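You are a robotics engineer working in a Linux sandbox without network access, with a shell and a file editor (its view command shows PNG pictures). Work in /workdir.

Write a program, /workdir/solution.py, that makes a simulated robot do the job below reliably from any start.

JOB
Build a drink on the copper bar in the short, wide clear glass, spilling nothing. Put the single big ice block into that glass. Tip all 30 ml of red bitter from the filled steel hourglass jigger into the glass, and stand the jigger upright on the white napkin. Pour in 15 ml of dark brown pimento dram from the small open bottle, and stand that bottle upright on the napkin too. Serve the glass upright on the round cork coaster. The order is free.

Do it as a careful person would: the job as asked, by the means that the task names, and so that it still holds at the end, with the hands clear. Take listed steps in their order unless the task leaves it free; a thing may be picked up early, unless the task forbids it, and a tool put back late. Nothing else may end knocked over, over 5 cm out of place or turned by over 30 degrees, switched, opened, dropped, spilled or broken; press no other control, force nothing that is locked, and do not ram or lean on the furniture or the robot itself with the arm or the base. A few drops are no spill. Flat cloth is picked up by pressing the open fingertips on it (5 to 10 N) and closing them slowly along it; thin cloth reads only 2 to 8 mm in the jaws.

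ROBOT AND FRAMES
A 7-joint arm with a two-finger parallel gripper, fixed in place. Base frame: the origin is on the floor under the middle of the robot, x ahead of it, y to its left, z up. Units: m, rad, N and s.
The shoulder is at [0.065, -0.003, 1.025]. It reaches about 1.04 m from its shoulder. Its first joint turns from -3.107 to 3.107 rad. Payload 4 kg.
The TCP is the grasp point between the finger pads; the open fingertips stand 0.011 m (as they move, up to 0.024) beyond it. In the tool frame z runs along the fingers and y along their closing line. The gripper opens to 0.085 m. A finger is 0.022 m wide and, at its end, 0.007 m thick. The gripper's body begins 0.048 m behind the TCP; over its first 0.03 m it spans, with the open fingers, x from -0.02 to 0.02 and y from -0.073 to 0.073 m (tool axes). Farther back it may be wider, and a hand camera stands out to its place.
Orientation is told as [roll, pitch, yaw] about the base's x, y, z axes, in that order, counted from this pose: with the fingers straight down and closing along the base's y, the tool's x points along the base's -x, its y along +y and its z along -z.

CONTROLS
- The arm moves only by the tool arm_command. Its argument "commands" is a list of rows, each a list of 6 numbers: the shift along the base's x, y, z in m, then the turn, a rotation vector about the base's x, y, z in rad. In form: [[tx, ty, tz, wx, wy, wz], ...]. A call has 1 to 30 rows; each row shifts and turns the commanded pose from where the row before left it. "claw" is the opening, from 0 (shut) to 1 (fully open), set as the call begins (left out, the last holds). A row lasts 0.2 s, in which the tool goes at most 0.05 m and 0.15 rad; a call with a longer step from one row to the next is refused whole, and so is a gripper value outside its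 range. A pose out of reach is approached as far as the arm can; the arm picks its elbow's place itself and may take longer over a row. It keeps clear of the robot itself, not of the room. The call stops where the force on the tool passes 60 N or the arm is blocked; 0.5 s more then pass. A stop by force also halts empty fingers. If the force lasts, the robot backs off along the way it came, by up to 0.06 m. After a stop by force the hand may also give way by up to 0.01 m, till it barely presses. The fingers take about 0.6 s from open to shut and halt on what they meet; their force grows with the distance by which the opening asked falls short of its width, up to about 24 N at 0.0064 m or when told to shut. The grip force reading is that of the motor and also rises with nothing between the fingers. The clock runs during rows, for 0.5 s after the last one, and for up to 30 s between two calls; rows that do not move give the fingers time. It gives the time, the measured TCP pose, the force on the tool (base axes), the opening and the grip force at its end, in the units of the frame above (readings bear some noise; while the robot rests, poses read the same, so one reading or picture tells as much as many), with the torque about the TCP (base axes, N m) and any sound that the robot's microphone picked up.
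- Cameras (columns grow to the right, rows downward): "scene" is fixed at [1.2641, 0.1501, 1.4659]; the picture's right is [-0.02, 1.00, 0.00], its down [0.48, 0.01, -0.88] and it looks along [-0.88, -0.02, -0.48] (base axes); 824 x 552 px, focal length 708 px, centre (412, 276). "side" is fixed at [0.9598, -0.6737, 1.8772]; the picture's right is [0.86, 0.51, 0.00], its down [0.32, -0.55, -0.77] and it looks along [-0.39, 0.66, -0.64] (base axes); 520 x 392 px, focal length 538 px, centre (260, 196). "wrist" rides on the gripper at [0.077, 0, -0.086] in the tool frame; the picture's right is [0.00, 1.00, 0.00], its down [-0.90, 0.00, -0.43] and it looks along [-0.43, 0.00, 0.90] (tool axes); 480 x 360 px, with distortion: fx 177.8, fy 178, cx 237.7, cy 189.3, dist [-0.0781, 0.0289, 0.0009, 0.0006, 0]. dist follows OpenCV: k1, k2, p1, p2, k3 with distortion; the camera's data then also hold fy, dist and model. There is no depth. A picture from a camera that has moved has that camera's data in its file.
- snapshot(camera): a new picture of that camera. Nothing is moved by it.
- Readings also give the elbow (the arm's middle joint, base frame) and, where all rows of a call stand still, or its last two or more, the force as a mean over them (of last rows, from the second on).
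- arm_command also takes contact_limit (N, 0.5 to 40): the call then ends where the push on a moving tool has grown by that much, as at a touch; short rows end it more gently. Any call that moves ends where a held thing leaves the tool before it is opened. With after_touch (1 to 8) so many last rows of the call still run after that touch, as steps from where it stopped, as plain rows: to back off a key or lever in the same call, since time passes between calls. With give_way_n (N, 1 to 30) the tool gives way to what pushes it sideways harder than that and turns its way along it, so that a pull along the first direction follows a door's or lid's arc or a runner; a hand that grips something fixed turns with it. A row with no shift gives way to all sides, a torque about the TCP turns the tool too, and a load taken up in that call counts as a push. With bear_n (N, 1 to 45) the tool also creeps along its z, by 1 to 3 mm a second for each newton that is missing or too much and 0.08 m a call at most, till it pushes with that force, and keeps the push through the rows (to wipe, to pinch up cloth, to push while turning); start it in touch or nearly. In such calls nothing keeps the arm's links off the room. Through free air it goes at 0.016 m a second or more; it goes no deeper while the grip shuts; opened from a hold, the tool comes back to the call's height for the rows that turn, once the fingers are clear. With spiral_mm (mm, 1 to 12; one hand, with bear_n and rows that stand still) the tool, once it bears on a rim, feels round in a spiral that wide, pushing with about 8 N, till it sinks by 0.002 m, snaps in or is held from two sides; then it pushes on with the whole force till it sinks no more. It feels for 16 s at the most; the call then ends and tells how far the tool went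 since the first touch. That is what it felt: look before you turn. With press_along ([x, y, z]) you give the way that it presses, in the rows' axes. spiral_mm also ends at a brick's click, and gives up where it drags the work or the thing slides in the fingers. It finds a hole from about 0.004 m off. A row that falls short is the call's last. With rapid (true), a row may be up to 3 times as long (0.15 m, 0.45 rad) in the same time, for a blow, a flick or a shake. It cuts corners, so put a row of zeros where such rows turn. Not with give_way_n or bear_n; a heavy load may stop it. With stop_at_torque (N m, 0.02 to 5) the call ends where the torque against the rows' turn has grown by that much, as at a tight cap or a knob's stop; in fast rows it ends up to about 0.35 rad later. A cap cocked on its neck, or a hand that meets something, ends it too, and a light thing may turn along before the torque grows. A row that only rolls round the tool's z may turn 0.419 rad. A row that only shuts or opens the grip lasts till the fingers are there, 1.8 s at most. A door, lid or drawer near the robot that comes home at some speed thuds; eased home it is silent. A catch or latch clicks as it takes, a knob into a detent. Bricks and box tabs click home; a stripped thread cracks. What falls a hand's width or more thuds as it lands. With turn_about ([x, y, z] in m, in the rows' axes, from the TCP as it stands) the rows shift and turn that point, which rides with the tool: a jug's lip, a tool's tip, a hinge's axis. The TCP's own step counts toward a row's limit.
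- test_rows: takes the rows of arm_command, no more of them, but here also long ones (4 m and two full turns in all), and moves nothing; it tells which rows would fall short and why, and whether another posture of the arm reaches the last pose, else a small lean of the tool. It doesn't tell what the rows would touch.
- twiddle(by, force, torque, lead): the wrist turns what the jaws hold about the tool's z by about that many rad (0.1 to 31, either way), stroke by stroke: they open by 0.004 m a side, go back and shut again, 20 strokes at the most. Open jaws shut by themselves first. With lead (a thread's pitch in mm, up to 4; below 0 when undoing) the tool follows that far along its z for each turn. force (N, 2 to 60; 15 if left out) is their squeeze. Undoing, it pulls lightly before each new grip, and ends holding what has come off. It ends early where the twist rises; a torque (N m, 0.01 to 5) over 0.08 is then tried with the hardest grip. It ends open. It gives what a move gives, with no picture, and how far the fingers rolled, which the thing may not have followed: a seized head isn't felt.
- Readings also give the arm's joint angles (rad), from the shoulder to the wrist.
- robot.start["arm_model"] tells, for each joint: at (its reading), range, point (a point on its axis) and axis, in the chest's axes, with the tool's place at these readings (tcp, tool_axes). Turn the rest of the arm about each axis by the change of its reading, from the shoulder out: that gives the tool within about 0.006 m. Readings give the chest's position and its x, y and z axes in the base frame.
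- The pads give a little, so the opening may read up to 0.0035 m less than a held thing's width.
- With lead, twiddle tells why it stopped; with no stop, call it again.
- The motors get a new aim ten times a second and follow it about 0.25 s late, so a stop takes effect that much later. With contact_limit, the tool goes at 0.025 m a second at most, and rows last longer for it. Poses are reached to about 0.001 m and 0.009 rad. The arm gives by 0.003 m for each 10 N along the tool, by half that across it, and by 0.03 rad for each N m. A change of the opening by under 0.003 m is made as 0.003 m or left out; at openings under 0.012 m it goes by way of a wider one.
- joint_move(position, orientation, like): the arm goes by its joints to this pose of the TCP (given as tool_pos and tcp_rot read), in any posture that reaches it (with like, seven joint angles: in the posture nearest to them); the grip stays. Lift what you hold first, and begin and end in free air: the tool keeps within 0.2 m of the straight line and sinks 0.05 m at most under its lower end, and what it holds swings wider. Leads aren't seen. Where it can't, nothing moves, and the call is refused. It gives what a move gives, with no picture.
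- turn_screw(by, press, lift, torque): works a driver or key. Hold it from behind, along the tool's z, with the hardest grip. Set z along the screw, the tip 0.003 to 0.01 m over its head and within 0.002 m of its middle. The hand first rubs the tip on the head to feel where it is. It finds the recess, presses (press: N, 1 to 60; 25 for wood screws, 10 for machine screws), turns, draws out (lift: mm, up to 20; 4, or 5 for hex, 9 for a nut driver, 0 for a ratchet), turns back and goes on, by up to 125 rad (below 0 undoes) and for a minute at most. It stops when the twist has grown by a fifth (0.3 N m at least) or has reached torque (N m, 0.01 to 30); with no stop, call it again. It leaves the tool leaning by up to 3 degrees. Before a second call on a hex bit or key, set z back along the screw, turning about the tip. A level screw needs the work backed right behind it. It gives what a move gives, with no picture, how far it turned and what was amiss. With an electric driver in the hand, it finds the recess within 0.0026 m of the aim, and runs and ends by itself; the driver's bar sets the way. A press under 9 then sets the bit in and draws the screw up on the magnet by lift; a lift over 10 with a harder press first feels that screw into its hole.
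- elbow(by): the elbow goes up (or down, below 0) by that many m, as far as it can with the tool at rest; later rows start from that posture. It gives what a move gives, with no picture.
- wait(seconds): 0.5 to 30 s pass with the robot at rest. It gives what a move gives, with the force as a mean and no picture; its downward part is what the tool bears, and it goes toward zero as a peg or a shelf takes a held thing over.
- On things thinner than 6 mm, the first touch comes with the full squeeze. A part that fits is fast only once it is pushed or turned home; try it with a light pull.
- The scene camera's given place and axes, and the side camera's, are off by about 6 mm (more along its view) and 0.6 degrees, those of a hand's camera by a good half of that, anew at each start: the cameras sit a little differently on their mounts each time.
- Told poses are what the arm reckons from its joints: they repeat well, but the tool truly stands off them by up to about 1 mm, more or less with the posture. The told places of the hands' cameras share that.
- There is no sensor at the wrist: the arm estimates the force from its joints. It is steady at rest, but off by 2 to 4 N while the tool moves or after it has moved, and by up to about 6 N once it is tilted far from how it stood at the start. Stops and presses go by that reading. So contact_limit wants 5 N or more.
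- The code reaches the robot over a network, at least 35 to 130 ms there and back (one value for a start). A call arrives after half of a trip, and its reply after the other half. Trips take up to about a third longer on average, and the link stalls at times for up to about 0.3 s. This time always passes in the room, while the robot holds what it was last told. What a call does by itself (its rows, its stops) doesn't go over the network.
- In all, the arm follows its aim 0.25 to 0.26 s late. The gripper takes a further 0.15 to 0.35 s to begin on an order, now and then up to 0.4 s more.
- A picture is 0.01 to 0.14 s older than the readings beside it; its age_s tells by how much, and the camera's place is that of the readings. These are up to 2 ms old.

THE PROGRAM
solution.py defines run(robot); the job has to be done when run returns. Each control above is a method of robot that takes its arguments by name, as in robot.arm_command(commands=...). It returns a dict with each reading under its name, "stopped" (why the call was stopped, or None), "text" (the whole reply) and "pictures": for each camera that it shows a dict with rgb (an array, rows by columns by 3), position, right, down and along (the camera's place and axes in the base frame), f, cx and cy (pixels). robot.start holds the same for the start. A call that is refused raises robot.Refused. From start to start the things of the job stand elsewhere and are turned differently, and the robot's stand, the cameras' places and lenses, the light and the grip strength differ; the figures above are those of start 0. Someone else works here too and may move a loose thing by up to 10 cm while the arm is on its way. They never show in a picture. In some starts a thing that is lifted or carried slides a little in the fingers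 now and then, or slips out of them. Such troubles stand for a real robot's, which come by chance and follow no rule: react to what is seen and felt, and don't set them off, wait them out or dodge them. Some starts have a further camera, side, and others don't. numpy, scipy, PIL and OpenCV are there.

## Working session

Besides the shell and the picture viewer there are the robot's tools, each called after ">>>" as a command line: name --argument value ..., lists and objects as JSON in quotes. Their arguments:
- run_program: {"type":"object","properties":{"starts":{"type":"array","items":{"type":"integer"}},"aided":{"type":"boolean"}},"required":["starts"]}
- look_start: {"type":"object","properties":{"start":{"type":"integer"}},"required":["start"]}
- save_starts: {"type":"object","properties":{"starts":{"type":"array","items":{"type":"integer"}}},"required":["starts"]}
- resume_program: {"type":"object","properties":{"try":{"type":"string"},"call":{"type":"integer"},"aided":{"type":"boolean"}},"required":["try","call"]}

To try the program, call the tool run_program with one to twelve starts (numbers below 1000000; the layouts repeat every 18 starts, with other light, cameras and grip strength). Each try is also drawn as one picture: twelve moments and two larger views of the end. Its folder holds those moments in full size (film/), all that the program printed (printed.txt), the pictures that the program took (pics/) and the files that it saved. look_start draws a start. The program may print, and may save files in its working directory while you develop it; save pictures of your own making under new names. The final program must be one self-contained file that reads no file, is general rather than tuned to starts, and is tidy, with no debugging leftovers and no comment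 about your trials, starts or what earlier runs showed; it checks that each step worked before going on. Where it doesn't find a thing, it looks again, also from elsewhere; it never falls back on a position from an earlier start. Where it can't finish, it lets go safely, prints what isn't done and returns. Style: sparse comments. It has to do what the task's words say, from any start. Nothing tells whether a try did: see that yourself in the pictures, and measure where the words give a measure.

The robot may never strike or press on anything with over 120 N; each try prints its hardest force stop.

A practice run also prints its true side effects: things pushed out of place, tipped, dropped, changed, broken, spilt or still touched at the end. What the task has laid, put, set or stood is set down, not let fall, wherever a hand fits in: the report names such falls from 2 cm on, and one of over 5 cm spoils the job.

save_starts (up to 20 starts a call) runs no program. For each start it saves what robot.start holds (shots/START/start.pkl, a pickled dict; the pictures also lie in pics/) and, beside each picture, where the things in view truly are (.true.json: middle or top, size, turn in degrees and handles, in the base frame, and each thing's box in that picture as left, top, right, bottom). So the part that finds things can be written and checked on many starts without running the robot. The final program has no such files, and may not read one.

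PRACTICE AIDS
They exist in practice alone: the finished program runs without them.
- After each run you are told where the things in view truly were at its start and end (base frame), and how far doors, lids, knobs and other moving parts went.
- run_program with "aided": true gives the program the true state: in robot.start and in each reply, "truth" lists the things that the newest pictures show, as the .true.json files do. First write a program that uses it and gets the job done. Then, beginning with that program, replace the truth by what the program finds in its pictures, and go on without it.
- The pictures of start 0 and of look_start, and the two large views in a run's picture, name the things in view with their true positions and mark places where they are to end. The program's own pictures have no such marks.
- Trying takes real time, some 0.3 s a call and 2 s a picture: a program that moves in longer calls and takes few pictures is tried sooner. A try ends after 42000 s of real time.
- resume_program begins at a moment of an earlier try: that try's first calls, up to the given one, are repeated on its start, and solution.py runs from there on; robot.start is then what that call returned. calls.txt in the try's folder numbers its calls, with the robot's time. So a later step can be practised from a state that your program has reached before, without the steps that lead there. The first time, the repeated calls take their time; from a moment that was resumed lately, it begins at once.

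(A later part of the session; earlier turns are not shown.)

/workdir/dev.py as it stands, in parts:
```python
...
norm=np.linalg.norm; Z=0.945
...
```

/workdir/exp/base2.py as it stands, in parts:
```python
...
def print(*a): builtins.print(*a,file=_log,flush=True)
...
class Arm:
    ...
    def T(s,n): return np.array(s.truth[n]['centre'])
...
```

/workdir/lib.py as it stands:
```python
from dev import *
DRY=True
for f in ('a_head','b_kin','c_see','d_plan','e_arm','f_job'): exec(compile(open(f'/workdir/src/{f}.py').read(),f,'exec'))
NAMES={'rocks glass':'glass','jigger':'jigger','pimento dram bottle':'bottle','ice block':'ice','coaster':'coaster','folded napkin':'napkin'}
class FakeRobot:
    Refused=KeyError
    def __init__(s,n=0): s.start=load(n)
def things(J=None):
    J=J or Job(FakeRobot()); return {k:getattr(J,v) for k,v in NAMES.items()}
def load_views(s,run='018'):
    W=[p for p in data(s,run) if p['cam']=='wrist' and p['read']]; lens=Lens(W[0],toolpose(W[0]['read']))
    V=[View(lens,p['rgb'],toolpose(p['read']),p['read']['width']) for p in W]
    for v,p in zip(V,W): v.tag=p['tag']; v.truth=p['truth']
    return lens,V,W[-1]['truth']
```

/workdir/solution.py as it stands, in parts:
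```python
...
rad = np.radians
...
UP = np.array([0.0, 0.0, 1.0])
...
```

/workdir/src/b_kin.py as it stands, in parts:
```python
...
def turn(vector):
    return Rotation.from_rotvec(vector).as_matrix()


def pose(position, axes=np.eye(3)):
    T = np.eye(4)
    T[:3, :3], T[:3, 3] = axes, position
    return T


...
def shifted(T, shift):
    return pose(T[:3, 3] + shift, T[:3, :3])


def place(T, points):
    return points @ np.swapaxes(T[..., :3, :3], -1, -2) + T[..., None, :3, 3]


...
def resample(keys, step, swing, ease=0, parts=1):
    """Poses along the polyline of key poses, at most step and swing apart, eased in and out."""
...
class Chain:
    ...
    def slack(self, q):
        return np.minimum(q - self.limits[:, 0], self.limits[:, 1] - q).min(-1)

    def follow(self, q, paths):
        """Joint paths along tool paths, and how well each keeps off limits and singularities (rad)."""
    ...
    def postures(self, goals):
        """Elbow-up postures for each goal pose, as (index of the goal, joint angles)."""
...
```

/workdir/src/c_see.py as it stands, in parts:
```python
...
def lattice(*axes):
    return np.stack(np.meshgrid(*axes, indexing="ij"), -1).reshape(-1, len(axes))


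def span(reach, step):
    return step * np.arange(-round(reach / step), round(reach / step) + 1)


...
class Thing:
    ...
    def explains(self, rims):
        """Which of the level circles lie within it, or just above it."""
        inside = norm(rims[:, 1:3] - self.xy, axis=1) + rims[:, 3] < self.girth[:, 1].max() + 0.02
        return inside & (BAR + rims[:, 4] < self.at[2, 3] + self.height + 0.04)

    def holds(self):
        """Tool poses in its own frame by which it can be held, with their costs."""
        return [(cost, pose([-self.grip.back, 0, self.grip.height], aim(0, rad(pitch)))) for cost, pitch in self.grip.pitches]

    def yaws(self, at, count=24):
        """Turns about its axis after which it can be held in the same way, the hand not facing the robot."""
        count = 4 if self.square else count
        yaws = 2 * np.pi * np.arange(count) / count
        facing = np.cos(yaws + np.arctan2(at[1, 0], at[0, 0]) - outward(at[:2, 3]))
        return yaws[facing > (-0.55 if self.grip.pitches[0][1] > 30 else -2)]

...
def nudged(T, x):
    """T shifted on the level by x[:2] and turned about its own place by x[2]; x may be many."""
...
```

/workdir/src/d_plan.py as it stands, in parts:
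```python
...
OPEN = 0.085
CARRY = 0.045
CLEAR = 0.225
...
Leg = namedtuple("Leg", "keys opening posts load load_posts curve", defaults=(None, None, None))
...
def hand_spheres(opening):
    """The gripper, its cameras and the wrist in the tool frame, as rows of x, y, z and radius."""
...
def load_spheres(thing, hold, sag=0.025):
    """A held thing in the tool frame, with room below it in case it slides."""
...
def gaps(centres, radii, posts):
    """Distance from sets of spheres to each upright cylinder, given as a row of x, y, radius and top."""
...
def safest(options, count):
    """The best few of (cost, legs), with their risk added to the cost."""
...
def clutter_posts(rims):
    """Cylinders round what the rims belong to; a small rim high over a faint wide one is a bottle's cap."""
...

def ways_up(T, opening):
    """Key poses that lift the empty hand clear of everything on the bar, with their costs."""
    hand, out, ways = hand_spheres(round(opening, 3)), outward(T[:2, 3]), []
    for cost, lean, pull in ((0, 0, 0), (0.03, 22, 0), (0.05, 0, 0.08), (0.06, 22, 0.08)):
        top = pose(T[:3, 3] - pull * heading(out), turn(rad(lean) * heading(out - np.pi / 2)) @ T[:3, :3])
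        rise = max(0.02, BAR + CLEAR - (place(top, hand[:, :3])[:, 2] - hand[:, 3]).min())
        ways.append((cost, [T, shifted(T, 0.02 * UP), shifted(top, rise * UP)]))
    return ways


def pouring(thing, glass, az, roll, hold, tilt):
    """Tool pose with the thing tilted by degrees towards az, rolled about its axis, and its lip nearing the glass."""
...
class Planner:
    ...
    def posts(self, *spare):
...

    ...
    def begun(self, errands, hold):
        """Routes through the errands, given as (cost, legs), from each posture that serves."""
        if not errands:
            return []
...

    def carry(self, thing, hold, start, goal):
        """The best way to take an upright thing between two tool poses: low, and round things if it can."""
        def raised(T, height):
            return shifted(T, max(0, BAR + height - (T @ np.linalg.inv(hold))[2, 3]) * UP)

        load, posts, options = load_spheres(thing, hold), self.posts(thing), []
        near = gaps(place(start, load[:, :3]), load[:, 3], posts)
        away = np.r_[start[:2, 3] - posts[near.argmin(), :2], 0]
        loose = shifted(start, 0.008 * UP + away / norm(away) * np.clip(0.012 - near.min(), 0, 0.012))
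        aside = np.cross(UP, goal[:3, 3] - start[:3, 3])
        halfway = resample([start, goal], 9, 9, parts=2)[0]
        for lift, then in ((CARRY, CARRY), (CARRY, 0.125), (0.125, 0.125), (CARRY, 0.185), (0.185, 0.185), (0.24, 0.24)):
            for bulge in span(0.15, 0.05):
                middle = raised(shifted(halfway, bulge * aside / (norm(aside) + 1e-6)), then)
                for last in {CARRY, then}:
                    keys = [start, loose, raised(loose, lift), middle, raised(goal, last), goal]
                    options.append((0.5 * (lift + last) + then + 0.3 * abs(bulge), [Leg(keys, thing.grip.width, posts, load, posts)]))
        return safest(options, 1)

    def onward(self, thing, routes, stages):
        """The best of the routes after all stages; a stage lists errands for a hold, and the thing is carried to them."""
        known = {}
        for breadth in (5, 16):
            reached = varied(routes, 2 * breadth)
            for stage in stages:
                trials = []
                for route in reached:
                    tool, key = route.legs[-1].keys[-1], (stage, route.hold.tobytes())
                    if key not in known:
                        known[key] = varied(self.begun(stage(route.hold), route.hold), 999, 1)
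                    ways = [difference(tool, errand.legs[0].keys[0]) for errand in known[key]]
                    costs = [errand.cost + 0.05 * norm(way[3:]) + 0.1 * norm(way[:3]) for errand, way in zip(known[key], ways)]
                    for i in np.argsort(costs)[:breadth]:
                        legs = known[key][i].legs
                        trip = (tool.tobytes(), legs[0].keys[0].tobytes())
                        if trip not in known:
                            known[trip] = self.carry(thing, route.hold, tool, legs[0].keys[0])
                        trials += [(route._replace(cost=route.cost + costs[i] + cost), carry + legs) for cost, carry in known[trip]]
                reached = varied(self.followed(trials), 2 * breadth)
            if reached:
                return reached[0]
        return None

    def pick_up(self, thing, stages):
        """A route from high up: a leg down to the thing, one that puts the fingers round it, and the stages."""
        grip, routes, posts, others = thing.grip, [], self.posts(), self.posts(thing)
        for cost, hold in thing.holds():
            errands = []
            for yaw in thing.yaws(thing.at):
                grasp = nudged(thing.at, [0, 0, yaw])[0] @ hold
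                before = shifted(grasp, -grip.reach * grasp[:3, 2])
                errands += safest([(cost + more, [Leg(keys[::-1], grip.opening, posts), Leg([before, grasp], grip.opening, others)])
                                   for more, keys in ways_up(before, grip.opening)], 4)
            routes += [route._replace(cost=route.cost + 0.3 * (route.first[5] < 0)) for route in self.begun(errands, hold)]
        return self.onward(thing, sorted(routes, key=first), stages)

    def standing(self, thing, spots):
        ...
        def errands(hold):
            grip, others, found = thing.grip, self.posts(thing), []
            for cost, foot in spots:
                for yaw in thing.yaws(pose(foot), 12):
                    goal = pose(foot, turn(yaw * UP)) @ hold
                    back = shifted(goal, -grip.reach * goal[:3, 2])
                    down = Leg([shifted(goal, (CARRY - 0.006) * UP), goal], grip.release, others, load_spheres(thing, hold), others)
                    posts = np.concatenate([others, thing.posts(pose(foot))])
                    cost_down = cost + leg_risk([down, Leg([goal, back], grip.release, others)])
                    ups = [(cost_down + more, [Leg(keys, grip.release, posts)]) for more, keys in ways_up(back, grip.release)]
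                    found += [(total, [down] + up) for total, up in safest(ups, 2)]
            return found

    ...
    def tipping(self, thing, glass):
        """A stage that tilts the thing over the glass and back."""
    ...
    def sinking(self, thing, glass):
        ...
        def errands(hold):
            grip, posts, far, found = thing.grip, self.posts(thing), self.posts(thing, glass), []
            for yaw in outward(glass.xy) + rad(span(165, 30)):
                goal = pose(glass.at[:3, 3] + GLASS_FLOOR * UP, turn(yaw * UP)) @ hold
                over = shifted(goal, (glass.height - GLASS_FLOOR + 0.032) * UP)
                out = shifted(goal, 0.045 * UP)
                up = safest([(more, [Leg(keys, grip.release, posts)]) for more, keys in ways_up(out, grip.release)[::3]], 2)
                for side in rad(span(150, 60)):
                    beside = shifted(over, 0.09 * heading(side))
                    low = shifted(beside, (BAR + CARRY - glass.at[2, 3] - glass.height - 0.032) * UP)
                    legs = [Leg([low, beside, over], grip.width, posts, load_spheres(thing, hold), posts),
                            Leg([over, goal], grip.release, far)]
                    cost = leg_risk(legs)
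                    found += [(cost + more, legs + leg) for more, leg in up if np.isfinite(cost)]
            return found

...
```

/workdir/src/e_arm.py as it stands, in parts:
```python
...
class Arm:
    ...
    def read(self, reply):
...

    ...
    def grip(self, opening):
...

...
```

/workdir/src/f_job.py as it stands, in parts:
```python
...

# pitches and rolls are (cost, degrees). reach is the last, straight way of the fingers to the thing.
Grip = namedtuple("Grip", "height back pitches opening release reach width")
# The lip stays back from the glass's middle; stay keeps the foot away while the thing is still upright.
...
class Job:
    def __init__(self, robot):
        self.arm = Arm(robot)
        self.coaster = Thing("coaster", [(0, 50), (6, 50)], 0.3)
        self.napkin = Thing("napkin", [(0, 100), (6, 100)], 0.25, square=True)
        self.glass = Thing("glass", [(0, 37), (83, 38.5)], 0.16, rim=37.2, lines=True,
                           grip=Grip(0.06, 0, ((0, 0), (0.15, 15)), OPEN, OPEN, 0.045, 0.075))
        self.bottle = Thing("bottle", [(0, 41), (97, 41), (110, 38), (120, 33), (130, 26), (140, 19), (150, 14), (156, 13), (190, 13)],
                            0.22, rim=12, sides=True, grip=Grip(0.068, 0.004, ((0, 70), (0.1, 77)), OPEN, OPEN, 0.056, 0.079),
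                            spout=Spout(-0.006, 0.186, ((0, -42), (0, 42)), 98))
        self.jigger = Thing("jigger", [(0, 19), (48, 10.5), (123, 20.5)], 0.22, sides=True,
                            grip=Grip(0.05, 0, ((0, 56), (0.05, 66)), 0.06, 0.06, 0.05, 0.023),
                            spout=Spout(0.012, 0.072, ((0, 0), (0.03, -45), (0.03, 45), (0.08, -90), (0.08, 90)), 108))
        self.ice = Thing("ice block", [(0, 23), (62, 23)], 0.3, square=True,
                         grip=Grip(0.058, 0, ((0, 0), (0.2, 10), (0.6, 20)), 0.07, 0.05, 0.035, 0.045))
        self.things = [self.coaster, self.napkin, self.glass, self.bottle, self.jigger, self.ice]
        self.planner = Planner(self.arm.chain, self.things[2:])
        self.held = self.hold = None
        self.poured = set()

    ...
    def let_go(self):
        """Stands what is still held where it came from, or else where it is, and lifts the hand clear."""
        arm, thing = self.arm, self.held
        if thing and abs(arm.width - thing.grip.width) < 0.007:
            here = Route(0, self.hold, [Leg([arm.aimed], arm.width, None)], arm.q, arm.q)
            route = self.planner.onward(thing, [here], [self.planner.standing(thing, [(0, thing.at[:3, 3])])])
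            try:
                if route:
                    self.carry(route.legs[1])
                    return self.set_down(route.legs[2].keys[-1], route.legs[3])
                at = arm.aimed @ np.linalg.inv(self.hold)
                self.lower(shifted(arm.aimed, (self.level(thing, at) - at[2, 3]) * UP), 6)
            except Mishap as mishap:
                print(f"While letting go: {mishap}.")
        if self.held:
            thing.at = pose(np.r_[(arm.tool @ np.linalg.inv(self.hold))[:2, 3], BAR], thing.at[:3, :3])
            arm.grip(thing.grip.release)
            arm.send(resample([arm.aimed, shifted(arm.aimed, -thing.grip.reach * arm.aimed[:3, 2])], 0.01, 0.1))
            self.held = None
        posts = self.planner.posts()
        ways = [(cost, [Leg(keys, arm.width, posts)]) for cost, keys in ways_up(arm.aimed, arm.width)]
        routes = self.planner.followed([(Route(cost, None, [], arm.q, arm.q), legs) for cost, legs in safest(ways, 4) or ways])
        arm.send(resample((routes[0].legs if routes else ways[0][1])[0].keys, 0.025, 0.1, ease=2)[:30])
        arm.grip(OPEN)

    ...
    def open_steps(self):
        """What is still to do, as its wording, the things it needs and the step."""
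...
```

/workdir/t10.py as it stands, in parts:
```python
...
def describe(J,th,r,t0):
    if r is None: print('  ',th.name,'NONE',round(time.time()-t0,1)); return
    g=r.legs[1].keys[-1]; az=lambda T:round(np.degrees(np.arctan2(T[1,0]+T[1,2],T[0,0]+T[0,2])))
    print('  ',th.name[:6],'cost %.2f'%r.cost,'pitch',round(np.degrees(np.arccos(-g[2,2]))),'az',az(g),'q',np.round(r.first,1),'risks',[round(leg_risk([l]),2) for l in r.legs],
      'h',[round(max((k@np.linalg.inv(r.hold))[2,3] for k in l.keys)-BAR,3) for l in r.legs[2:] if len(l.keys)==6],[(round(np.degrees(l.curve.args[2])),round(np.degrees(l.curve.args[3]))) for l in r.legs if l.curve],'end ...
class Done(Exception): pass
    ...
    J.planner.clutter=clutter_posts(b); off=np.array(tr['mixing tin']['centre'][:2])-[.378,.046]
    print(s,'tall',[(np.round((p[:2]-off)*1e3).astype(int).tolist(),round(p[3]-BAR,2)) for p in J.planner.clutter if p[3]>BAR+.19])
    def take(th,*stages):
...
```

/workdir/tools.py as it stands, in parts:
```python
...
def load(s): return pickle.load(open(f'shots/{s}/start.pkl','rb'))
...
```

```bash
cd /workdir && python - <<'E'
p='/workdir/src/d_plan.py'; s=open(p).read()
s=s.replace("shifted(grasp, -grip.reach * grasp[:3, 2])","backed_off(grasp, grip)").replace("shifted(goal, -grip.reach * goal[:3, 2])","backed_off(goal, grip)")
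s=s.replace('''def ways_up(''','''def backed_off(T, grip):
    return shifted(T, grip.rise * UP - grip.reach * T[:3, 2])


def ways_up(''')
s=s.replace("for yaw in thing.yaws(thing.at):","for yaw in thing.yaws(thing.at, 48):").replace("out = shifted(goal, 0.045 * UP)","out = backed_off(goal, grip)")
open(p,'w').write(s)
p='/workdir/src/c_see.py'; s=open(p).read()
s=s.replace("def yaws(self, at, count=24)","def yaws(self, at, count)")
open(p,'w').write(s)
p='/workdir/src/f_job.py'; s=open(p).read()
s=s.replace('''reach is the last, straight way of the fingers to the thing.
Grip = namedtuple("Grip", "height back pitches opening release reach width")''','''The fingers' last way to the thing is reach along them and rise down.
Grip = namedtuple("Grip", "height back pitches opening release reach rise width")''')
s=s.replace("OPEN, OPEN, 0.045, 0.075","OPEN, OPEN, 0.02, 0.03, 0.075").replace("OPEN, OPEN, 0.056, 0.079","OPEN, OPEN, 0.02, 0.055, 0.079").replace("0.06, 0.06, 0.05, 0.023","0.065, 0.065, 0.035, 0.02, 0.023").replace("0.07, 0.05, 0.035, 0.045","0.07, 0.05, 0.0, 0.05, 0.045")
s=s.replace("shifted(arm.aimed, -thing.grip.reach * arm.aimed[:3, 2])","backed_off(arm.aimed, thing.grip)")
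open(p,'w').write(s)
E
sed -i "s/round(p\[3\]-BAR,2)/round(float(p[3]-BAR),2)/; s/round(max((k@np.linalg.inv(r.hold))\[2,3\] for k in l.keys)-BAR,3)/round(float(max((k@np.linalg.inv(r.hold))[2,3] for k in l.keys)-BAR),3)/" t10.py; python t10.py
```

```text
18 tall [([490, -450], 0.32), ([600, -545], 0.28), ([692, -455], 0.21), ([852, 602], 0.27), ([847, 450], 0.3), ([847, 448], 0.36)]
   glass cost 0.65 pitch 0 az 22 q [ 0.4  0.2 -0.   1.2  0.   1.7 -0. ] risks [0.19, 0.05, 0.04, 0.0, 0.19] h [0.045] [] end 30 1.0
   bottle cost 3.54 pitch 77 az 7 q [-1.3 -0.1  0.1  2.4 -1.7  1.6  2.6] risks [0.57, 0.07, 0.06, 0.67, 0.02, 0.0, 0.57] h [0.045, 0.185] [(59, -42)] end 60 0.9
   jigger cost 1.52 pitch 56 az -8 q [ 1.   0.1 -0.5  1.7  1.   1.5 -1.8] risks [0.27, 0.0, 0.1, 0.3, 0.1, 0.0, 0.27] h [0.045, 0.053] [(-73, 0)] end 30 1.9
   ice bl cost 1.27 pitch 10 az -3 q [ 0.1  0.5 -0.4  0.9  0.3  1.2 -0.5] risks [0.05, 0.0, 0.13, 0.5, 0.04, 0.21] h [0.045] [] end 2 1.3
20 tall [([848, 596], 0.27), ([490, -451], 0.32), ([850, 449], 0.36), ([852, 452], 0.29)]
   glass cost 1.52 pitch 15 az -98 q [ 0.6  0.4  0.7  1.   0.   1.8 -1.7] risks [0.22, 0.08, 0.55, 0.04, 0.22] h [0.125] [] end -90 1.3
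   bottle cost 2.24 pitch 77 az -22 q [ 0.1  0.2  1.   2.  -2.2  0.6  2.2] risks [0.57, 0.06, 0.07, 0.29, 0.01, 0.0, 0.57] h [0.045, 0.185] [(65, -42)] end 30 1.6
   jigger cost 1.89 pitch 56 az 68 q [-0.5  0.  -0.4  1.8 -1.   1.2  1.6] risks [0.27, 0.0, 0.1, 0.3, 0.1, 0.03, 0.27] h [0.185, 0.185] [(68, 0)] end 60 2.4
   ice bl cost 1.16 pitch 0 az -90 q [ 0.   0.4 -0.1  0.9  0.   1.4 -1.6] risks [0.05, 0.01, 0.14, 0.5, 0.01, 0.19] h [0.045] [] end -97 1.6
22 tall [([847, 597], 0.27), ([490, -446], 0.33), ([847, 449], 0.3), ([850, 449], 0.36)]
   glass cost 0.61 pitch 0 az -90 q [ 0.4  0.4 -0.   1.   0.   1.8 -2. ] risks [0.19, 0.04, 0.04, 0.0, 0.19] h [0.045] [] end -90 1.1
   bottle cost 2.84 pitch 70 az -15 q [-0.3 -0.1  0.5  2.1 -1.7  0.5  1.9] risks [0.55, 0.04, 0.12, 0.71, 0.1, 0.01, 0.55] h [0.045, 0.125] [(95, -42)] end 60 1.1
   jigger cost 1.45 pitch 56 az 0 q [ 0.6  0.1 -0.4  1.8  1.1  1.  -1.5] risks [0.27, 0.02, 0.1, 0.3, 0.1, 0.0, 0.27] h [0.045, 0.053] [(-67, 0)] end 0 1.4
   ice bl cost 1.28 pitch 10 az 3 q [-0.   0.5 -0.4  1.   0.3  1.2 -0.3] risks [0.05, 0.01, 0.14, 0.5, 0.01, 0.21] h [0.045] [] end 8 1.2
23 tall [([852, 601], 0.27), ([490, -451], 0.32), ([847, 449], 0.3), ([847, 447], 0.36)]
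   glass cost 0.82 pitch 0 az 112 q [ 0.2  0.3  0.1  1.1 -0.   1.8  1.8] risks [0.19, 0.04, 0.03, 0.03, 0.19] h [0.125] [] end 120 1.5
   bottle cost 4.09 pitch 70 az 22 q [-0.8  0.2  0.2  1.8 -1.3  1.3  2. ] risks [0.55, 0.01, 0.83, 0.83, 0.83, 0.0, 0.55] h [0.045, 0.053] [(79, -42)] end 30 1.3
   jigger cost 1.84 pitch 56 az 75 q [-0.7 -0.1 -0.5  1.9 -1.   1.4  1.8] risks [0.27, 0.01, 0.1, 0.3, 0.1, 0.0, 0.27] h [0.185, 0.185] [(67, 0)] end 60 2.1
   ice bl cost 1.07 pitch 0 az -60 q [ 0.   0.6 -0.1  0.6  0.1  1.9 -1.2] risks [0.05, 0.02, 0.11, 0.5, 0.0, 0.19] h [0.045] [] end -38 1.4
25 tall [([850, 600], 0.27), ([490, -450], 0.32), ([847, 447], 0.36), ([850, 450], 0.29)]
   glass cost 0.60 pitch 0 az 30 q [ 0.3  0.2 -0.1  1.2  0.   1.7  0. ] risks [0.19, 0.0, 0.01, 0.02, 0.19] h [0.045] [] end 30 1.1
   bottle cost 1.96 pitch 70 az 22 q [-2.   0.2 -1.   1.9 -1.1  1.1  1.9] risks [0.55, 0.03, 0.05, 0.22, 0.05, 0.0, 0.55] h [0.045, 0.185] [(67, -42)] end 30 1.5
   jigger cost 1.89 pitch 56 az 82 q [-0.7  0.1 -1.   1.8 -0.9  1.1  1.6] risks [0.27, 0.04, 0.1, 0.3, 0.1, 0.0, 0.27] h [0.185, 0.185] [(70, 0)] end 60 2.1
   ice bl cost 1.30 pitch 10 az 59 q [-0.1  0.5 -0.5  0.9  0.2  1.3  0.7] risks [0.05, 0.0, 0.14, 0.5, 0.03, 0.21] h [0.045] [] end 25 1.2
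27 tall [([852, 601], 0.27), ([490, -454], 0.32), ([850, 449], 0.29), ([850, 447], 0.36)]/workdir/t10.py:6: RuntimeWarning: invalid value encountered in arccos
  print('  ',th.name[:6],'cost %.2f'%r.cost,'pitch',round(np.degrees(np.arccos(-g[2,2]))),'az',az(g),'q',np.round(r.first,1),'risks',[round(leg_risk([l]),2) for l in r.legs],
Traceback (most recent call last):
  File "/workdir/t10.py", line 21, in <module>
    try: step()
         ~~~~^^
  File "f_job", line 261, in serve
  File "/workdir/t10.py", line 16, in take
    t0=time.time(); r=J.planner.pick_up(th,stages); describe(J,th,r,t0)
                                                    ~~~~~~~~^^^^^^^^^^^
  File "/workdir/t10.py", line 6, in describe
    print('  ',th.name[:6],'cost %.2f'%r.cost,'pitch',round(np.degrees(np.arccos(-g[2,2]))),'az',az(g),'q',np.round(r.first,1),'risks',[round(leg_risk([l]),2) for l in r.legs],
                                                      ~~~~~^^^^^^^^^^^^^^^^^^^^^^^^^^^^^^^^
ValueError: cannot convert float NaN to integer
```

```bash
cd /workdir && python - <<'E'
p='/workdir/src/d_plan.py'; s=open(p).read()
a=s.index("        aside = np.cross(UP, goal"); b=s.index("    def onward(")
s=s[:a]+'''        aside = np.cross(UP, goal[:3, 3] - start[:3, 3])
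        aside /= norm(aside) + 1e-6
        thirds = resample([start, goal], 9, 9, parts=3)[:2]
        for lift, then, last in [(CARRY, CARRY, CARRY)] + [h for top in (0.12, 0.175, 0.23) for h in
                                                           ((CARRY, top, CARRY), (top, top, CARRY), (CARRY, top, top), (top, top, top))]:
            for bulges in lattice(*[span(0.16, 0.04 if then == CARRY else 0.16)] * 2):
                middle = [raised(shifted(T, bulge * aside), then) for T, bulge in zip(thirds, bulges)]
                keys = [start, loose, raised(loose, lift), *middle, raised(goal, last), goal]
                cost = lift + 2 * then + last + 0.4 * (then > CARRY) + 0.3 * np.abs(np.diff(np.r_[0, bulges, 0])).sum()
                options.append((cost, [Leg(keys, thing.grip.width, posts, load, posts)]))
        return safest(options, 1)

'''+s[b:]
s=s.replace("CARRY = 0.045","CARRY = 0.042")
open(p,'w').write(s)
p='/workdir/src/f_job.py'; s=open(p).read()
s=s.replace("OPEN, OPEN, 0.02, 0.055, 0.079","OPEN, OPEN, 0.02, 0.075, 0.079")
open(p,'w').write(s)
E
cat > t10.py <<'E'
from lib import *
out=pickle.load(open('rims.pkl','rb'))
def why(l,off):
    path=np.concatenate([l.keys[:1],resample(l.keys,.015,.1)]); o=[]
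    for nm,S,P in (('H',hand_spheres(round(l.opening,3)),l.posts),('L',l.load,l.load_posts)):
        if S is None: continue
        g=gaps(place(path,S[:,:3]),S[:,3],P); i,j=np.unravel_index(g.argmin(),g.shape); o.append((g.min(),'%s%d@%d%%(%d,%d)'%(nm,g.min()*1e3,100*i/len(path),*((P[j,:2]-off)*1e3))))
    return min(o)[1] if min(o)[0]<.016 else '-'
def describe(J,th,r,t0,off):
    if r is None: print('  ',th.name,'NONE',round(time.time()-t0,1)); return
    g=r.legs[1].keys[-1]; az=lambda T:round(np.degrees(np.arctan2(T[1,0]+T[1,2],T[0,0]+T[0,2])))
    print('  ',th.name[:6],'%.2f'%r.cost,'p',round(np.degrees(np.arccos(min(1,-g[2,2])))),'az',az(g),*[why(l,off) for l in r.legs],
      'h',[round(float(max((k@np.linalg.inv(r.hold))[2,3] for k in l.keys)-BAR),3) for l in r.legs[2:] if len(l.keys)==7],[(round(np.degrees(l.curve.args[2])),round(np.degrees(l.curve.args[3]))) for l in r.legs if l.curve],'end',az(r.legs[-2].keys[-1]),round(time.time()-t0,1))
class Done(Exception): pass
for s in [int(a) for a in sys.argv[1:]] or out:
    a,b,tr=out[s]; J=Job(FakeRobot()); TH=things(J)
    for n,t in TH.items():
        t.at=pose(np.r_[tr[n]['centre'][:2],BAR],turn(rad(tr[n]['yaw'])*UP) if t.square else np.eye(3)); b=b[~t.explains(b)]
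    J.planner.clutter=clutter_posts(b); off=np.array(tr['mixing tin']['centre'][:2])-[.378,.046]
    print(s,*['%s %d,%d'%(t.name[:3],*((t.xy-off)*1e3)) for t in J.things])
    def take(th,*stages):
        t0=time.time(); r=J.planner.pick_up(th,stages); describe(J,th,r,t0,off)
        if r: th.at=r.legs[-2].keys[-1]@np.linalg.inv(r.hold)
        raise Done
    J.take=take
    for w,needs,step in J.open_steps():
        try: step()
        except Done: pass
E
python t10.py
```

```text
18 coa 520,20 nap 627,427 gla 421,162 bot 489,-184 jig 375,298 ice 704,167
   glass 0.73 p 0 az 112 - - - - - h [0.042] [] end 120 1.2
   bottle NONE 0.7
   jigger 1.63 p 56 az -8 H13@75%(375,298) - - H11@12%(520,20) - - H13@0%(627,427) h [0.042, 0.05] [(-73, 0)] end 60 3.4
   ice bl 1.35 p 10 az -3 - - - L6@61%(520,20) - H15@0%(520,20) h [0.042] [] end 32 1.8
20 coa 530,28 nap 659,347 gla 396,121 bot 498,-235 jig 370,336 ice 550,129
   glass 1.53 p 15 az -90 H15@90%(396,121) - L-2@0%(377,46) - H15@0%(530,28) h [0.042] [] end -90 1.3
   bottle 1.81 p 70 az -22 H15@87%(498,-235) - - H6@44%(377,46) - - H15@0%(698,389) h [0.042, 0.05] [(65, -42)] end 30 1.8
   jigger 3.23 p 56 az 68 H13@75%(370,336) - - H11@12%(530,28) - - H13@0%(596,344) h [0.175, 0.175] [(68, 0)] end 60 4.0
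   ice bl 1.24 p 0 az -90 - - - L6@61%(530,28) - - h [0.042] [] end -97 2.0
22 coa 520,121 nap 639,380 gla 412,253 bot 490,-214 jig 469,330 ice 647,176
   glass 0.69 p 0 az -90 - - - - - h [0.042] [] end -90 1.4
   bottle 2.77 p 70 az -15 H15@87%(490,-214) - - H3@41%(377,46) - - H15@0%(665,431) h [0.042, 0.05] [(95, -42)] end 60 1.7
   jigger 1.61 p 56 az 0 H13@75%(469,330) - - H11@12%(520,121) - - H13@0%(598,300) h [0.042, 0.05] [(-67, 0)] end 0 2.7
   ice bl 1.36 p 10 az 3 - - - L6@61%(520,121) - H15@0%(520,121) h [0.042] [] end 8 1.6
23 coa 530,28 nap 647,340 gla 421,161 bot 500,-101 jig 355,326 ice 524,133
   glass 1.42 p 0 az 30 - - L3@64%(377,46) - - h [0.042] [] end 60 2.3
   bottle NONE 1.2
   jigger NONE 5.5
   ice bl 1.16 p 0 az 120 - - - L6@61%(530,28) - - h [0.042] [] end 142 1.9
25 coa 499,13 nap 624,390 gla 416,221 bot 498,-126 jig 412,391 ice 687,193
   glass 0.69 p 0 az 30 - - - - - h [0.042] [] end 30 1.3
   bottle 1.97 p 70 az 22 H15@87%(498,-126) - - H15@47%(375,45) - - H15@0%(655,438) h [0.042, 0.12] [(67, -42)] end 60 1.9
   jigger 3.11 p 56 az 82 H13@75%(412,391) - - H11@12%(499,13) H3@10%(499,13) - H13@0%(575,315) h [0.175, 0.05] [(85, 0)] end 90 4.0
   ice bl 1.37 p 10 az 59 - - - L6@61%(499,13) - H15@0%(499,13) h [0.042] [] end 25 1.7
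27 coa 528,-31 nap 632,439 gla 475,231 bot 505,-238 jig 391,286 ice 512,136
   glass 1.11 p 0 az -75 - - L11@25%(512,136) - - h [0.042] [] end -90 2.1
   bottle 2.95 p 70 az -15 H15@87%(505,-238) - H9@90%(340,-303) H9@0%(340,-303) H9@0%(340,-303) - H15@0%(689,437) h [0.042, 0.23] [(58, -42)] end 60 3.4
   jigger 2.20 p 56 az -22 H13@75%(391,286) - - L6@28%(512,136) - - H13@0%(630,349) h [0.042, 0.05] [(-104, 0)] end 30 3.4
   ice bl 1.14 p 0 az -29 - - - L6@61%(528,-31) - - h [0.042] [] end -44 2.0
29 coa 530,30 nap 641,352 gla 421,162 bot 500,-99 jig 354,166 ice 550,130
   glass 1.27 p 0 az -158 - - L8@0%(354,166) - - h [0.042] [] end -150 1.4
   bottle 3.67 p 77 az 30 H13@88%(500,-99) - H11@95%(354,166) H1@44%(377,47) H11@0%(354,166) - H13@0%(619,298) h [0.23, 0.05] [(-74, 42)] end 0 1.4
   jigger 2.36 p 56 az -38 H13@75%(354,166) - L13@92%(550,130) H11@12%(530,30) L13@0%(550,130) - H13@0%(558,385) h [0.042, 0.05] [(-62, 0)] end 30 3.2
   ice bl 1.15 p 0 az -90 - - - L6@61%(530,30) - - h [0.042] [] end -92 1.9
30 coa 530,30 nap 637,381 gla 421,162 bot 500,-100 jig 352,279 ice 554,159
   glass 0.73 p 0 az 30 - - - - - h [0.042] [] end 30 1.7
   bottle NONE 1.2
   jigger 1.89 p 56 az -22 H13@75%(352,279) - - H11@12%(530,30) - - H13@0%(588,342) h [0.042, 0.05] [(-68, 0)] end 0 2.3
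   ice bl 1.17 p 0 az 69 - - - L6@61%(530,30) - - h [0.042] [] end 82 1.7
31 coa 530,30 nap 650,462 gla 412,268 bot 474,-333 jig 308,326 ice 528,126
   glass 1.32 p 0 az 7 - - L7@78%(528,126) - - h [0.042] [] end 90 1.9
   bottle 4.42 p 70 az -83 H15@87%(474,-333) - H10@98%(435,477) L5@36%(528,126) H9@20%(435,477) - H15@0%(703,484) h [0.12, 0.05] [(-113, 42)] end 30 1.3
   jigger 2.96 p 56 az 128 H13@75%(308,326) - - H11@12%(530,30) H6@10%(530,30) - H13@0%(626,403) h [0.175, 0.05] [(94, 0)] end 60 4.0
   ice bl 1.16 p 0 az -73 - - - L6@61%(530,30) - - h [0.042] [] end -86 2.5
32 coa 530,30 nap 633,381 gla 421,162 bot 499,-134 jig 357,314 ice 550,130
   glass 1.06 p 0 az 22 - - L12@62%(550,130) - - h [0.042] [] end 90 2.0
   bottle 3.36 p 70 az 7 H15@87%(499,-134) - H2@88%(342,-300) H2@0%(342,-300) H2@0%(342,-300) - H15@0%(690,372) h [0.042, 0.05] [(75, -42)] end 30 1.2
   jigger 3.20 p 56 az 68 H13@75%(357,314) - - H11@12%(530,30) - - H13@0%(544,393) h [0.175, 0.175] [(78, 0)] end 60 4.7
   ice bl 1.44 p 10 az 90 - - - L6@61%(530,30) - H15@0%(530,30) h [0.042] [] end 63 1.8
34 coa 520,5 nap 643,321 gla 421,161 bot 492,-171 jig 349,218 ice 512,114
   glass 1.66 p 0 az 105 - - - - - h [0.175] [] end 120 2.4
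   bottle NONE 0.4
   jigger 3.09 p 56 az -22 H13@75%(349,218) - L2@90%(512,114) H4@10%(520,5) L8@10%(512,114) - H13@0%(643,321) h [0.042, 0.05] [(-119, 45)] end 0 1.5
   ice bl 1.22 p 0 az -84 - - - L6@61%(520,5) - - h [0.042] [] end -89 2.5
35 coa 505,-30 nap 619,371 gla 421,162 bot 485,-259 jig 350,355 ice 582,186
   glass 0.76 p 0 az 22 - - - - - h [0.042] [] end 0 1.6
   bottle 3.51 p 70 az -22 H15@87%(485,-259) H7@42%(340,-302) H4@92%(340,-302) H4@0%(340,-302) L3@21%(505,-30) - H15@0%(646,400) h [0.042, 0.05] [(59, -42)] end 60 5.2
   jigger 2.57 p 56 az 75 H13@75%(350,355) - - H11@12%(505,-30) - - H13@0%(529,367) h [0.042, 0.175] [(62, 0)] end 60 2.8
   ice bl 1.48 p 0 az 44 - - L9@94%(377,47) L6@61%(505,-30) - - h [0.042] [] end 17 2.5
```

```bash
cd /workdir && cat > t12.py <<'E'
from lib import *
out=pickle.load(open('rims.pkl','rb'))
for s in [int(a) for a in sys.argv[1:]]:
  a,b,tr=out[s]; J=Job(FakeRobot()); TH=things(J); P=J.planner
  for n,t in TH.items():
    t.at=pose(np.r_[tr[n]['centre'][:2],BAR],turn(rad(tr[n]['yaw'])*UP) if t.square else np.eye(3)); b=b[~t.explains(b)]
  P.clutter=clutter_posts(b); th=J.bottle; J.glass.at=shifted(J.coaster.at,.006*UP); posts=P.posts(); others=P.posts(th)
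  for c,hold in th.holds():
    o=[]
    for yaw in th.yaws(th.at,48):
        grasp=nudged(th.at,[0,0,yaw])[0]@hold; before=backed_off(grasp,th.grip)
        E=safest([(more,[Leg(k[::-1],.085,posts),Leg([before,grasp],.085,others)]) for more,k in ways_up(before,.085)],4)
        if E:
            R=P.begun(E,hold); i,q=P.chain.postures([grasp]); o.append('%d: %.2f %s %.2f'%(np.degrees(yaw),E[0][0],'%.2f'%R[0].cost if R else '-',P.chain.slack(q).max(initial=-1)))
    print(s,'grasp',*o,sep=' | ')
    E=P.tipping(th,J.glass)(hold); o=[]
    for e in E:
        R=P.begun([e],hold); cv=e[1][0].curve; o.append('%d/%d: %.2f %s'%(np.degrees(cv.args[2]+cv.args[3]),np.degrees(cv.args[3]),e[0],'%.2f'%R[0].cost if R else '-'))
    print(s,'pour',*o,sep=' | ')
E
python t12.py 18 30 34
```

```text
18 | grasp | 0: 0.24 - -1.00 | 7: 0.28 0.38 0.13 | 14: 0.70 0.72 0.24 | 322: 0.28 - -1.00 | 330: 0.23 - -1.00 | 337: 0.22 - -1.00 | 344: 0.22 - -1.00 | 352: 0.23 - -1.00
18 | pour | -117/-42: 0.01 - | -102/-42: 0.85 - | 107/-42: 0.53 - | 122/-42: 0.03 - | -117/42: 0.55 - | -102/42: 0.75 - | -87/42: 0.87 - | -72/42: 0.32 0.65
18 | grasp | 0: 0.28 - -1.00 | 7: 0.31 0.49 0.08 | 14: 0.79 0.82 0.20 | 322: 0.31 - -1.00 | 330: 0.26 - -1.00 | 337: 0.27 - -1.00 | 344: 0.26 - -1.00 | 352: 0.26 - -1.00
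18 | pour | -117/-42: 0.01 - | 17/-42: 0.66 0.89 | 122/-42: 0.06 - | -102/42: 0.75 - | -87/42: 0.87 -
30 | grasp | 0: 0.24 0.28 0.19 | 7: 0.23 0.24 0.27 | 14: 0.23 0.23 0.38 | 22: 0.23 0.23 0.51 | 29: 0.30 0.30 0.63 | 337: 1.05 1.34 0.05 | 344: 0.33 0.60 0.07 | 352: 0.27 0.40 0.12
30 | pour | -127/-42: 0.62 - | -112/-42: 0.59 - | 22/-42: 0.52 - | 52/-42: 0.74 0.85 | 82/-42: 0.73 - | 97/-42: 0.90 - | 112/-42: 0.23 - | -127/42: 0.01 - | -97/42: 0.19 - | -82/42: 0.90 - | 112/42: 0.33 -
30 | grasp | 0: 0.27 0.37 0.13 | 7: 0.26 0.28 0.23 | 14: 0.26 0.26 0.34 | 22: 0.25 0.26 0.47 | 29: 0.33 0.33 0.60 | 344: 0.37 - -1.00 | 352: 0.31 0.62 0.06
30 | pour | -127/-42: 0.64 - | -112/-42: 0.60 - | 22/-42: 0.31 - | 112/-42: 0.74 - | -127/42: 0.01 - | -97/42: 0.19 - | -82/42: 0.90 - | 112/42: 0.32 -
34 | grasp | 0: 0.23 0.25 0.23 | 7: 0.24 0.25 0.31 | 14: 0.37 0.37 0.40 | 322: 0.39 0.41 0.24 | 330: 0.23 0.28 0.17 | 337: 0.22 0.29 0.14 | 344: 0.22 0.33 0.14 | 352: 0.22 0.29 0.17
34 | pour | -104/-42: 0.72 - | 15/-42: 0.44 - | 90/-42: 0.62 - | 120/-42: 0.10 - | -119/42: 0.01 - | -104/42: 0.03 - | -89/42: 0.14 - | -74/42: 0.62 - | 120/42: 0.11 -
34 | grasp | 0: 0.25 0.31 0.17 | 7: 0.26 0.28 0.25 | 14: 0.40 0.40 0.35 | 322: 0.45 0.50 0.18 | 330: 0.26 0.37 0.11 | 337: 0.25 0.44 0.08 | 344: 0.25 0.47 0.07 | 352: 0.25 0.40 0.11
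34 | pour | -104/-42: 0.72 - | 15/-42: 0.23 - | 120/-42: 0.22 - | -119/42: 0.00 - | -104/42: 0.02 - | -89/42: 0.14 - | -74/42: 0.71 - | 120/42: 0.27 -
```

```bash
cd /workdir && cat > t13.py <<'E'
from lib import *
out=pickle.load(open('rims.pkl','rb'))
def why(l,off):
    path=np.concatenate([l.keys[:1],resample(l.keys,.015,.1)]); o=[]
    for nm,S,P in (('H',hand_spheres(round(l.opening,3)),l.posts),('L',l.load,l.load_posts)):
        C=place(path,S[:,:3]); g=np.array([gaps(C[:,k:k+1],S[k,3],P) for k in range(len(S))]); k,i,j=np.unravel_index(g.argmin(),g.shape); o.append('%s%d@%d%%(%d,%d)%s'%(nm,g.min()*1e3,100*i/len(path),*((P[j,:2]-off)*1e3),np.round(S[k]*1e3).astype(int).tolist()))
    return o
for s in [int(a) for a in sys.argv[1:]]:
  a,b,tr=out[s]; J=Job(FakeRobot()); TH=things(J); P=J.planner; off=np.array(tr['mixing tin']['centre'][:2])-[.378,.046]
  for n,t in TH.items():
    t.at=pose(np.r_[tr[n]['centre'][:2],BAR],turn(rad(tr[n]['yaw'])*UP) if t.square else np.eye(3)); b=b[~t.explains(b)]
  P.clutter=clutter_posts(b); th=J.bottle; J.glass.at=shifted(J.coaster.at,.006*UP); hold=th.holds()[0][1]
  for roll,hands in ((-42,(0,10,20,30,40,50,60)),(42,(-80,-60,-45,-30))):
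   for hand in hands:
    keys=[pouring(th,J.glass,rad(hand-roll),rad(roll),hold,t) for t in np.linspace(0,98,8)]
    l=Leg(keys,.079,P.posts(th),load_spheres(th,hold),P.posts(th,J.glass)); i,q=P.chain.postures([keys[0]]); p=resample(keys,.04,.15)
    print(s,roll,hand,*why(l,off),np.round(P.chain.follow(q,[p]*len(q))[1].max(),2) if len(q) else None)
E
python t13.py 18 30 34
```

```text
18 -42 0 H-27@84%(377,47)[0, -54, -65, 18] L32@94%(377,47)[23, 0, -4, 41] None
18 -42 10 H-11@78%(377,47)[0, -51, -90, 18] L48@94%(377,47)[23, 0, -4, 41] None
18 -42 20 H1@89%(377,47)[0, -51, -90, 18] L63@94%(377,47)[46, 0, -13, 35] 0.19
18 -42 30 H9@0%(342,-300)[0, 0, -160, 46] L62@10%(647,-207)[-47, 25, 48, 7] 0.31
18 -42 40 H-10@0%(342,-300)[0, 0, -200, 46] L29@63%(647,-207)[-71, 25, 56, 7] -1.0
18 -42 50 H2@0%(315,-392)[0, 0, -280, 46] L-2@63%(647,-207)[-71, 25, 56, 7] -1.0
18 -42 60 H0@0%(490,-449)[0, 0, -320, 46] L-28@21%(647,-207)[-79, 35, 33, 7] -1.0
18 42 -80 H29@94%(377,47)[65, 28, -155, 20] L13@57%(704,167)[-71, -25, 56, 7] None
18 42 -60 H-12@0%(432,477)[0, 0, -280, 46] L76@10%(704,167)[-71, -25, 56, 7] -1.0
18 42 -45 H-3@0%(375,298)[0, 0, -160, 46] L67@94%(377,47)[46, 0, -13, 35] 0.36
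18 42 -30 H-12@94%(377,47)[0, 54, -65, 18] L45@94%(377,47)[23, 0, -4, 41] 0.31
30 -42 0 H-26@68%(375,47)[0, -54, -65, 18] L33@57%(375,47)[23, 0, -4, 41] 0.1
30 -42 10 H-9@89%(375,47)[0, -54, -65, 18] L50@94%(375,47)[23, 0, -4, 41] 0.23
30 -42 20 H2@84%(375,47)[0, -51, -90, 18] L65@94%(375,47)[23, 0, -4, 41] 0.12
30 -42 30 H14@0%(340,-299)[0, 0, -200, 46] L56@36%(647,-207)[-71, 25, 56, 7] 0.19
30 -42 40 H-8@0%(340,-299)[0, 0, -200, 46] L22@63%(647,-207)[-71, 25, 56, 7] 0.23
30 -42 50 H2@0%(315,-387)[0, 0, -280, 46] L-6@63%(647,-207)[-71, 25, 56, 7] 0.13
30 -42 60 H-8@0%(487,-447)[0, 0, -320, 46] L-30@15%(647,-207)[-79, 35, 33, 7] 0.22
30 42 -80 H4@68%(554,159)[-5, 44, 7, 7] L-2@68%(554,159)[-24, 0, 13, 41] 0.29
30 42 -60 H-18@0%(432,475)[0, 0, -280, 46] L-24@0%(554,159)[-71, 25, 56, 7] 0.24
30 42 -45 H-3@0%(325,454)[0, 0, -280, 46] L-11@15%(554,159)[-44, 0, 58, 7] 0.21
30 42 -30 H-17@0%(352,279)[-43, -8, -112, 18] L9@68%(554,159)[-24, 0, 13, 41] 0.3
34 -42 0 H-16@89%(377,46)[0, -54, -65, 18] L42@94%(377,46)[23, 0, -4, 41] None
34 -42 10 H0@78%(377,46)[0, -51, -90, 18] L58@94%(377,46)[23, 0, -4, 41] -1.0
34 -42 20 H15@94%(377,46)[0, -51, -90, 18] L71@94%(377,46)[46, 0, -13, 35] -1.0
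34 -42 30 H-2@0%(340,-301)[0, 0, -160, 46] L59@36%(647,-210)[-47, 25, 48, 7] 0.26
34 -42 40 H-12@0%(340,-301)[0, 0, -160, 46] L27@63%(647,-210)[-71, 25, 56, 7] 0.26
34 -42 50 H-5@0%(315,-388)[0, 0, -280, 46] L-5@63%(647,-210)[-71, 25, 56, 7] 0.28
34 -42 60 H-7@0%(490,-450)[0, 0, -280, 46] L-32@15%(647,-210)[-79, 35, 33, 7] 0.28
34 42 -80 H7@68%(512,114)[5, 44, 7, 7] L16@68%(512,114)[-1, 0, 4, 41] None
34 42 -60 H-3@0%(434,476)[0, 0, -320, 46] L-3@68%(512,114)[-24, 0, 13, 41] 0.27
34 42 -45 H3@84%(377,46)[0, 51, -90, 18] L-7@68%(512,114)[-24, 0, 13, 41] 0.3
34 42 -30 H-23@0%(349,218)[-43, 8, -112, 18] L-5@68%(512,114)[-24, 0, 13, 41] 0.31
```

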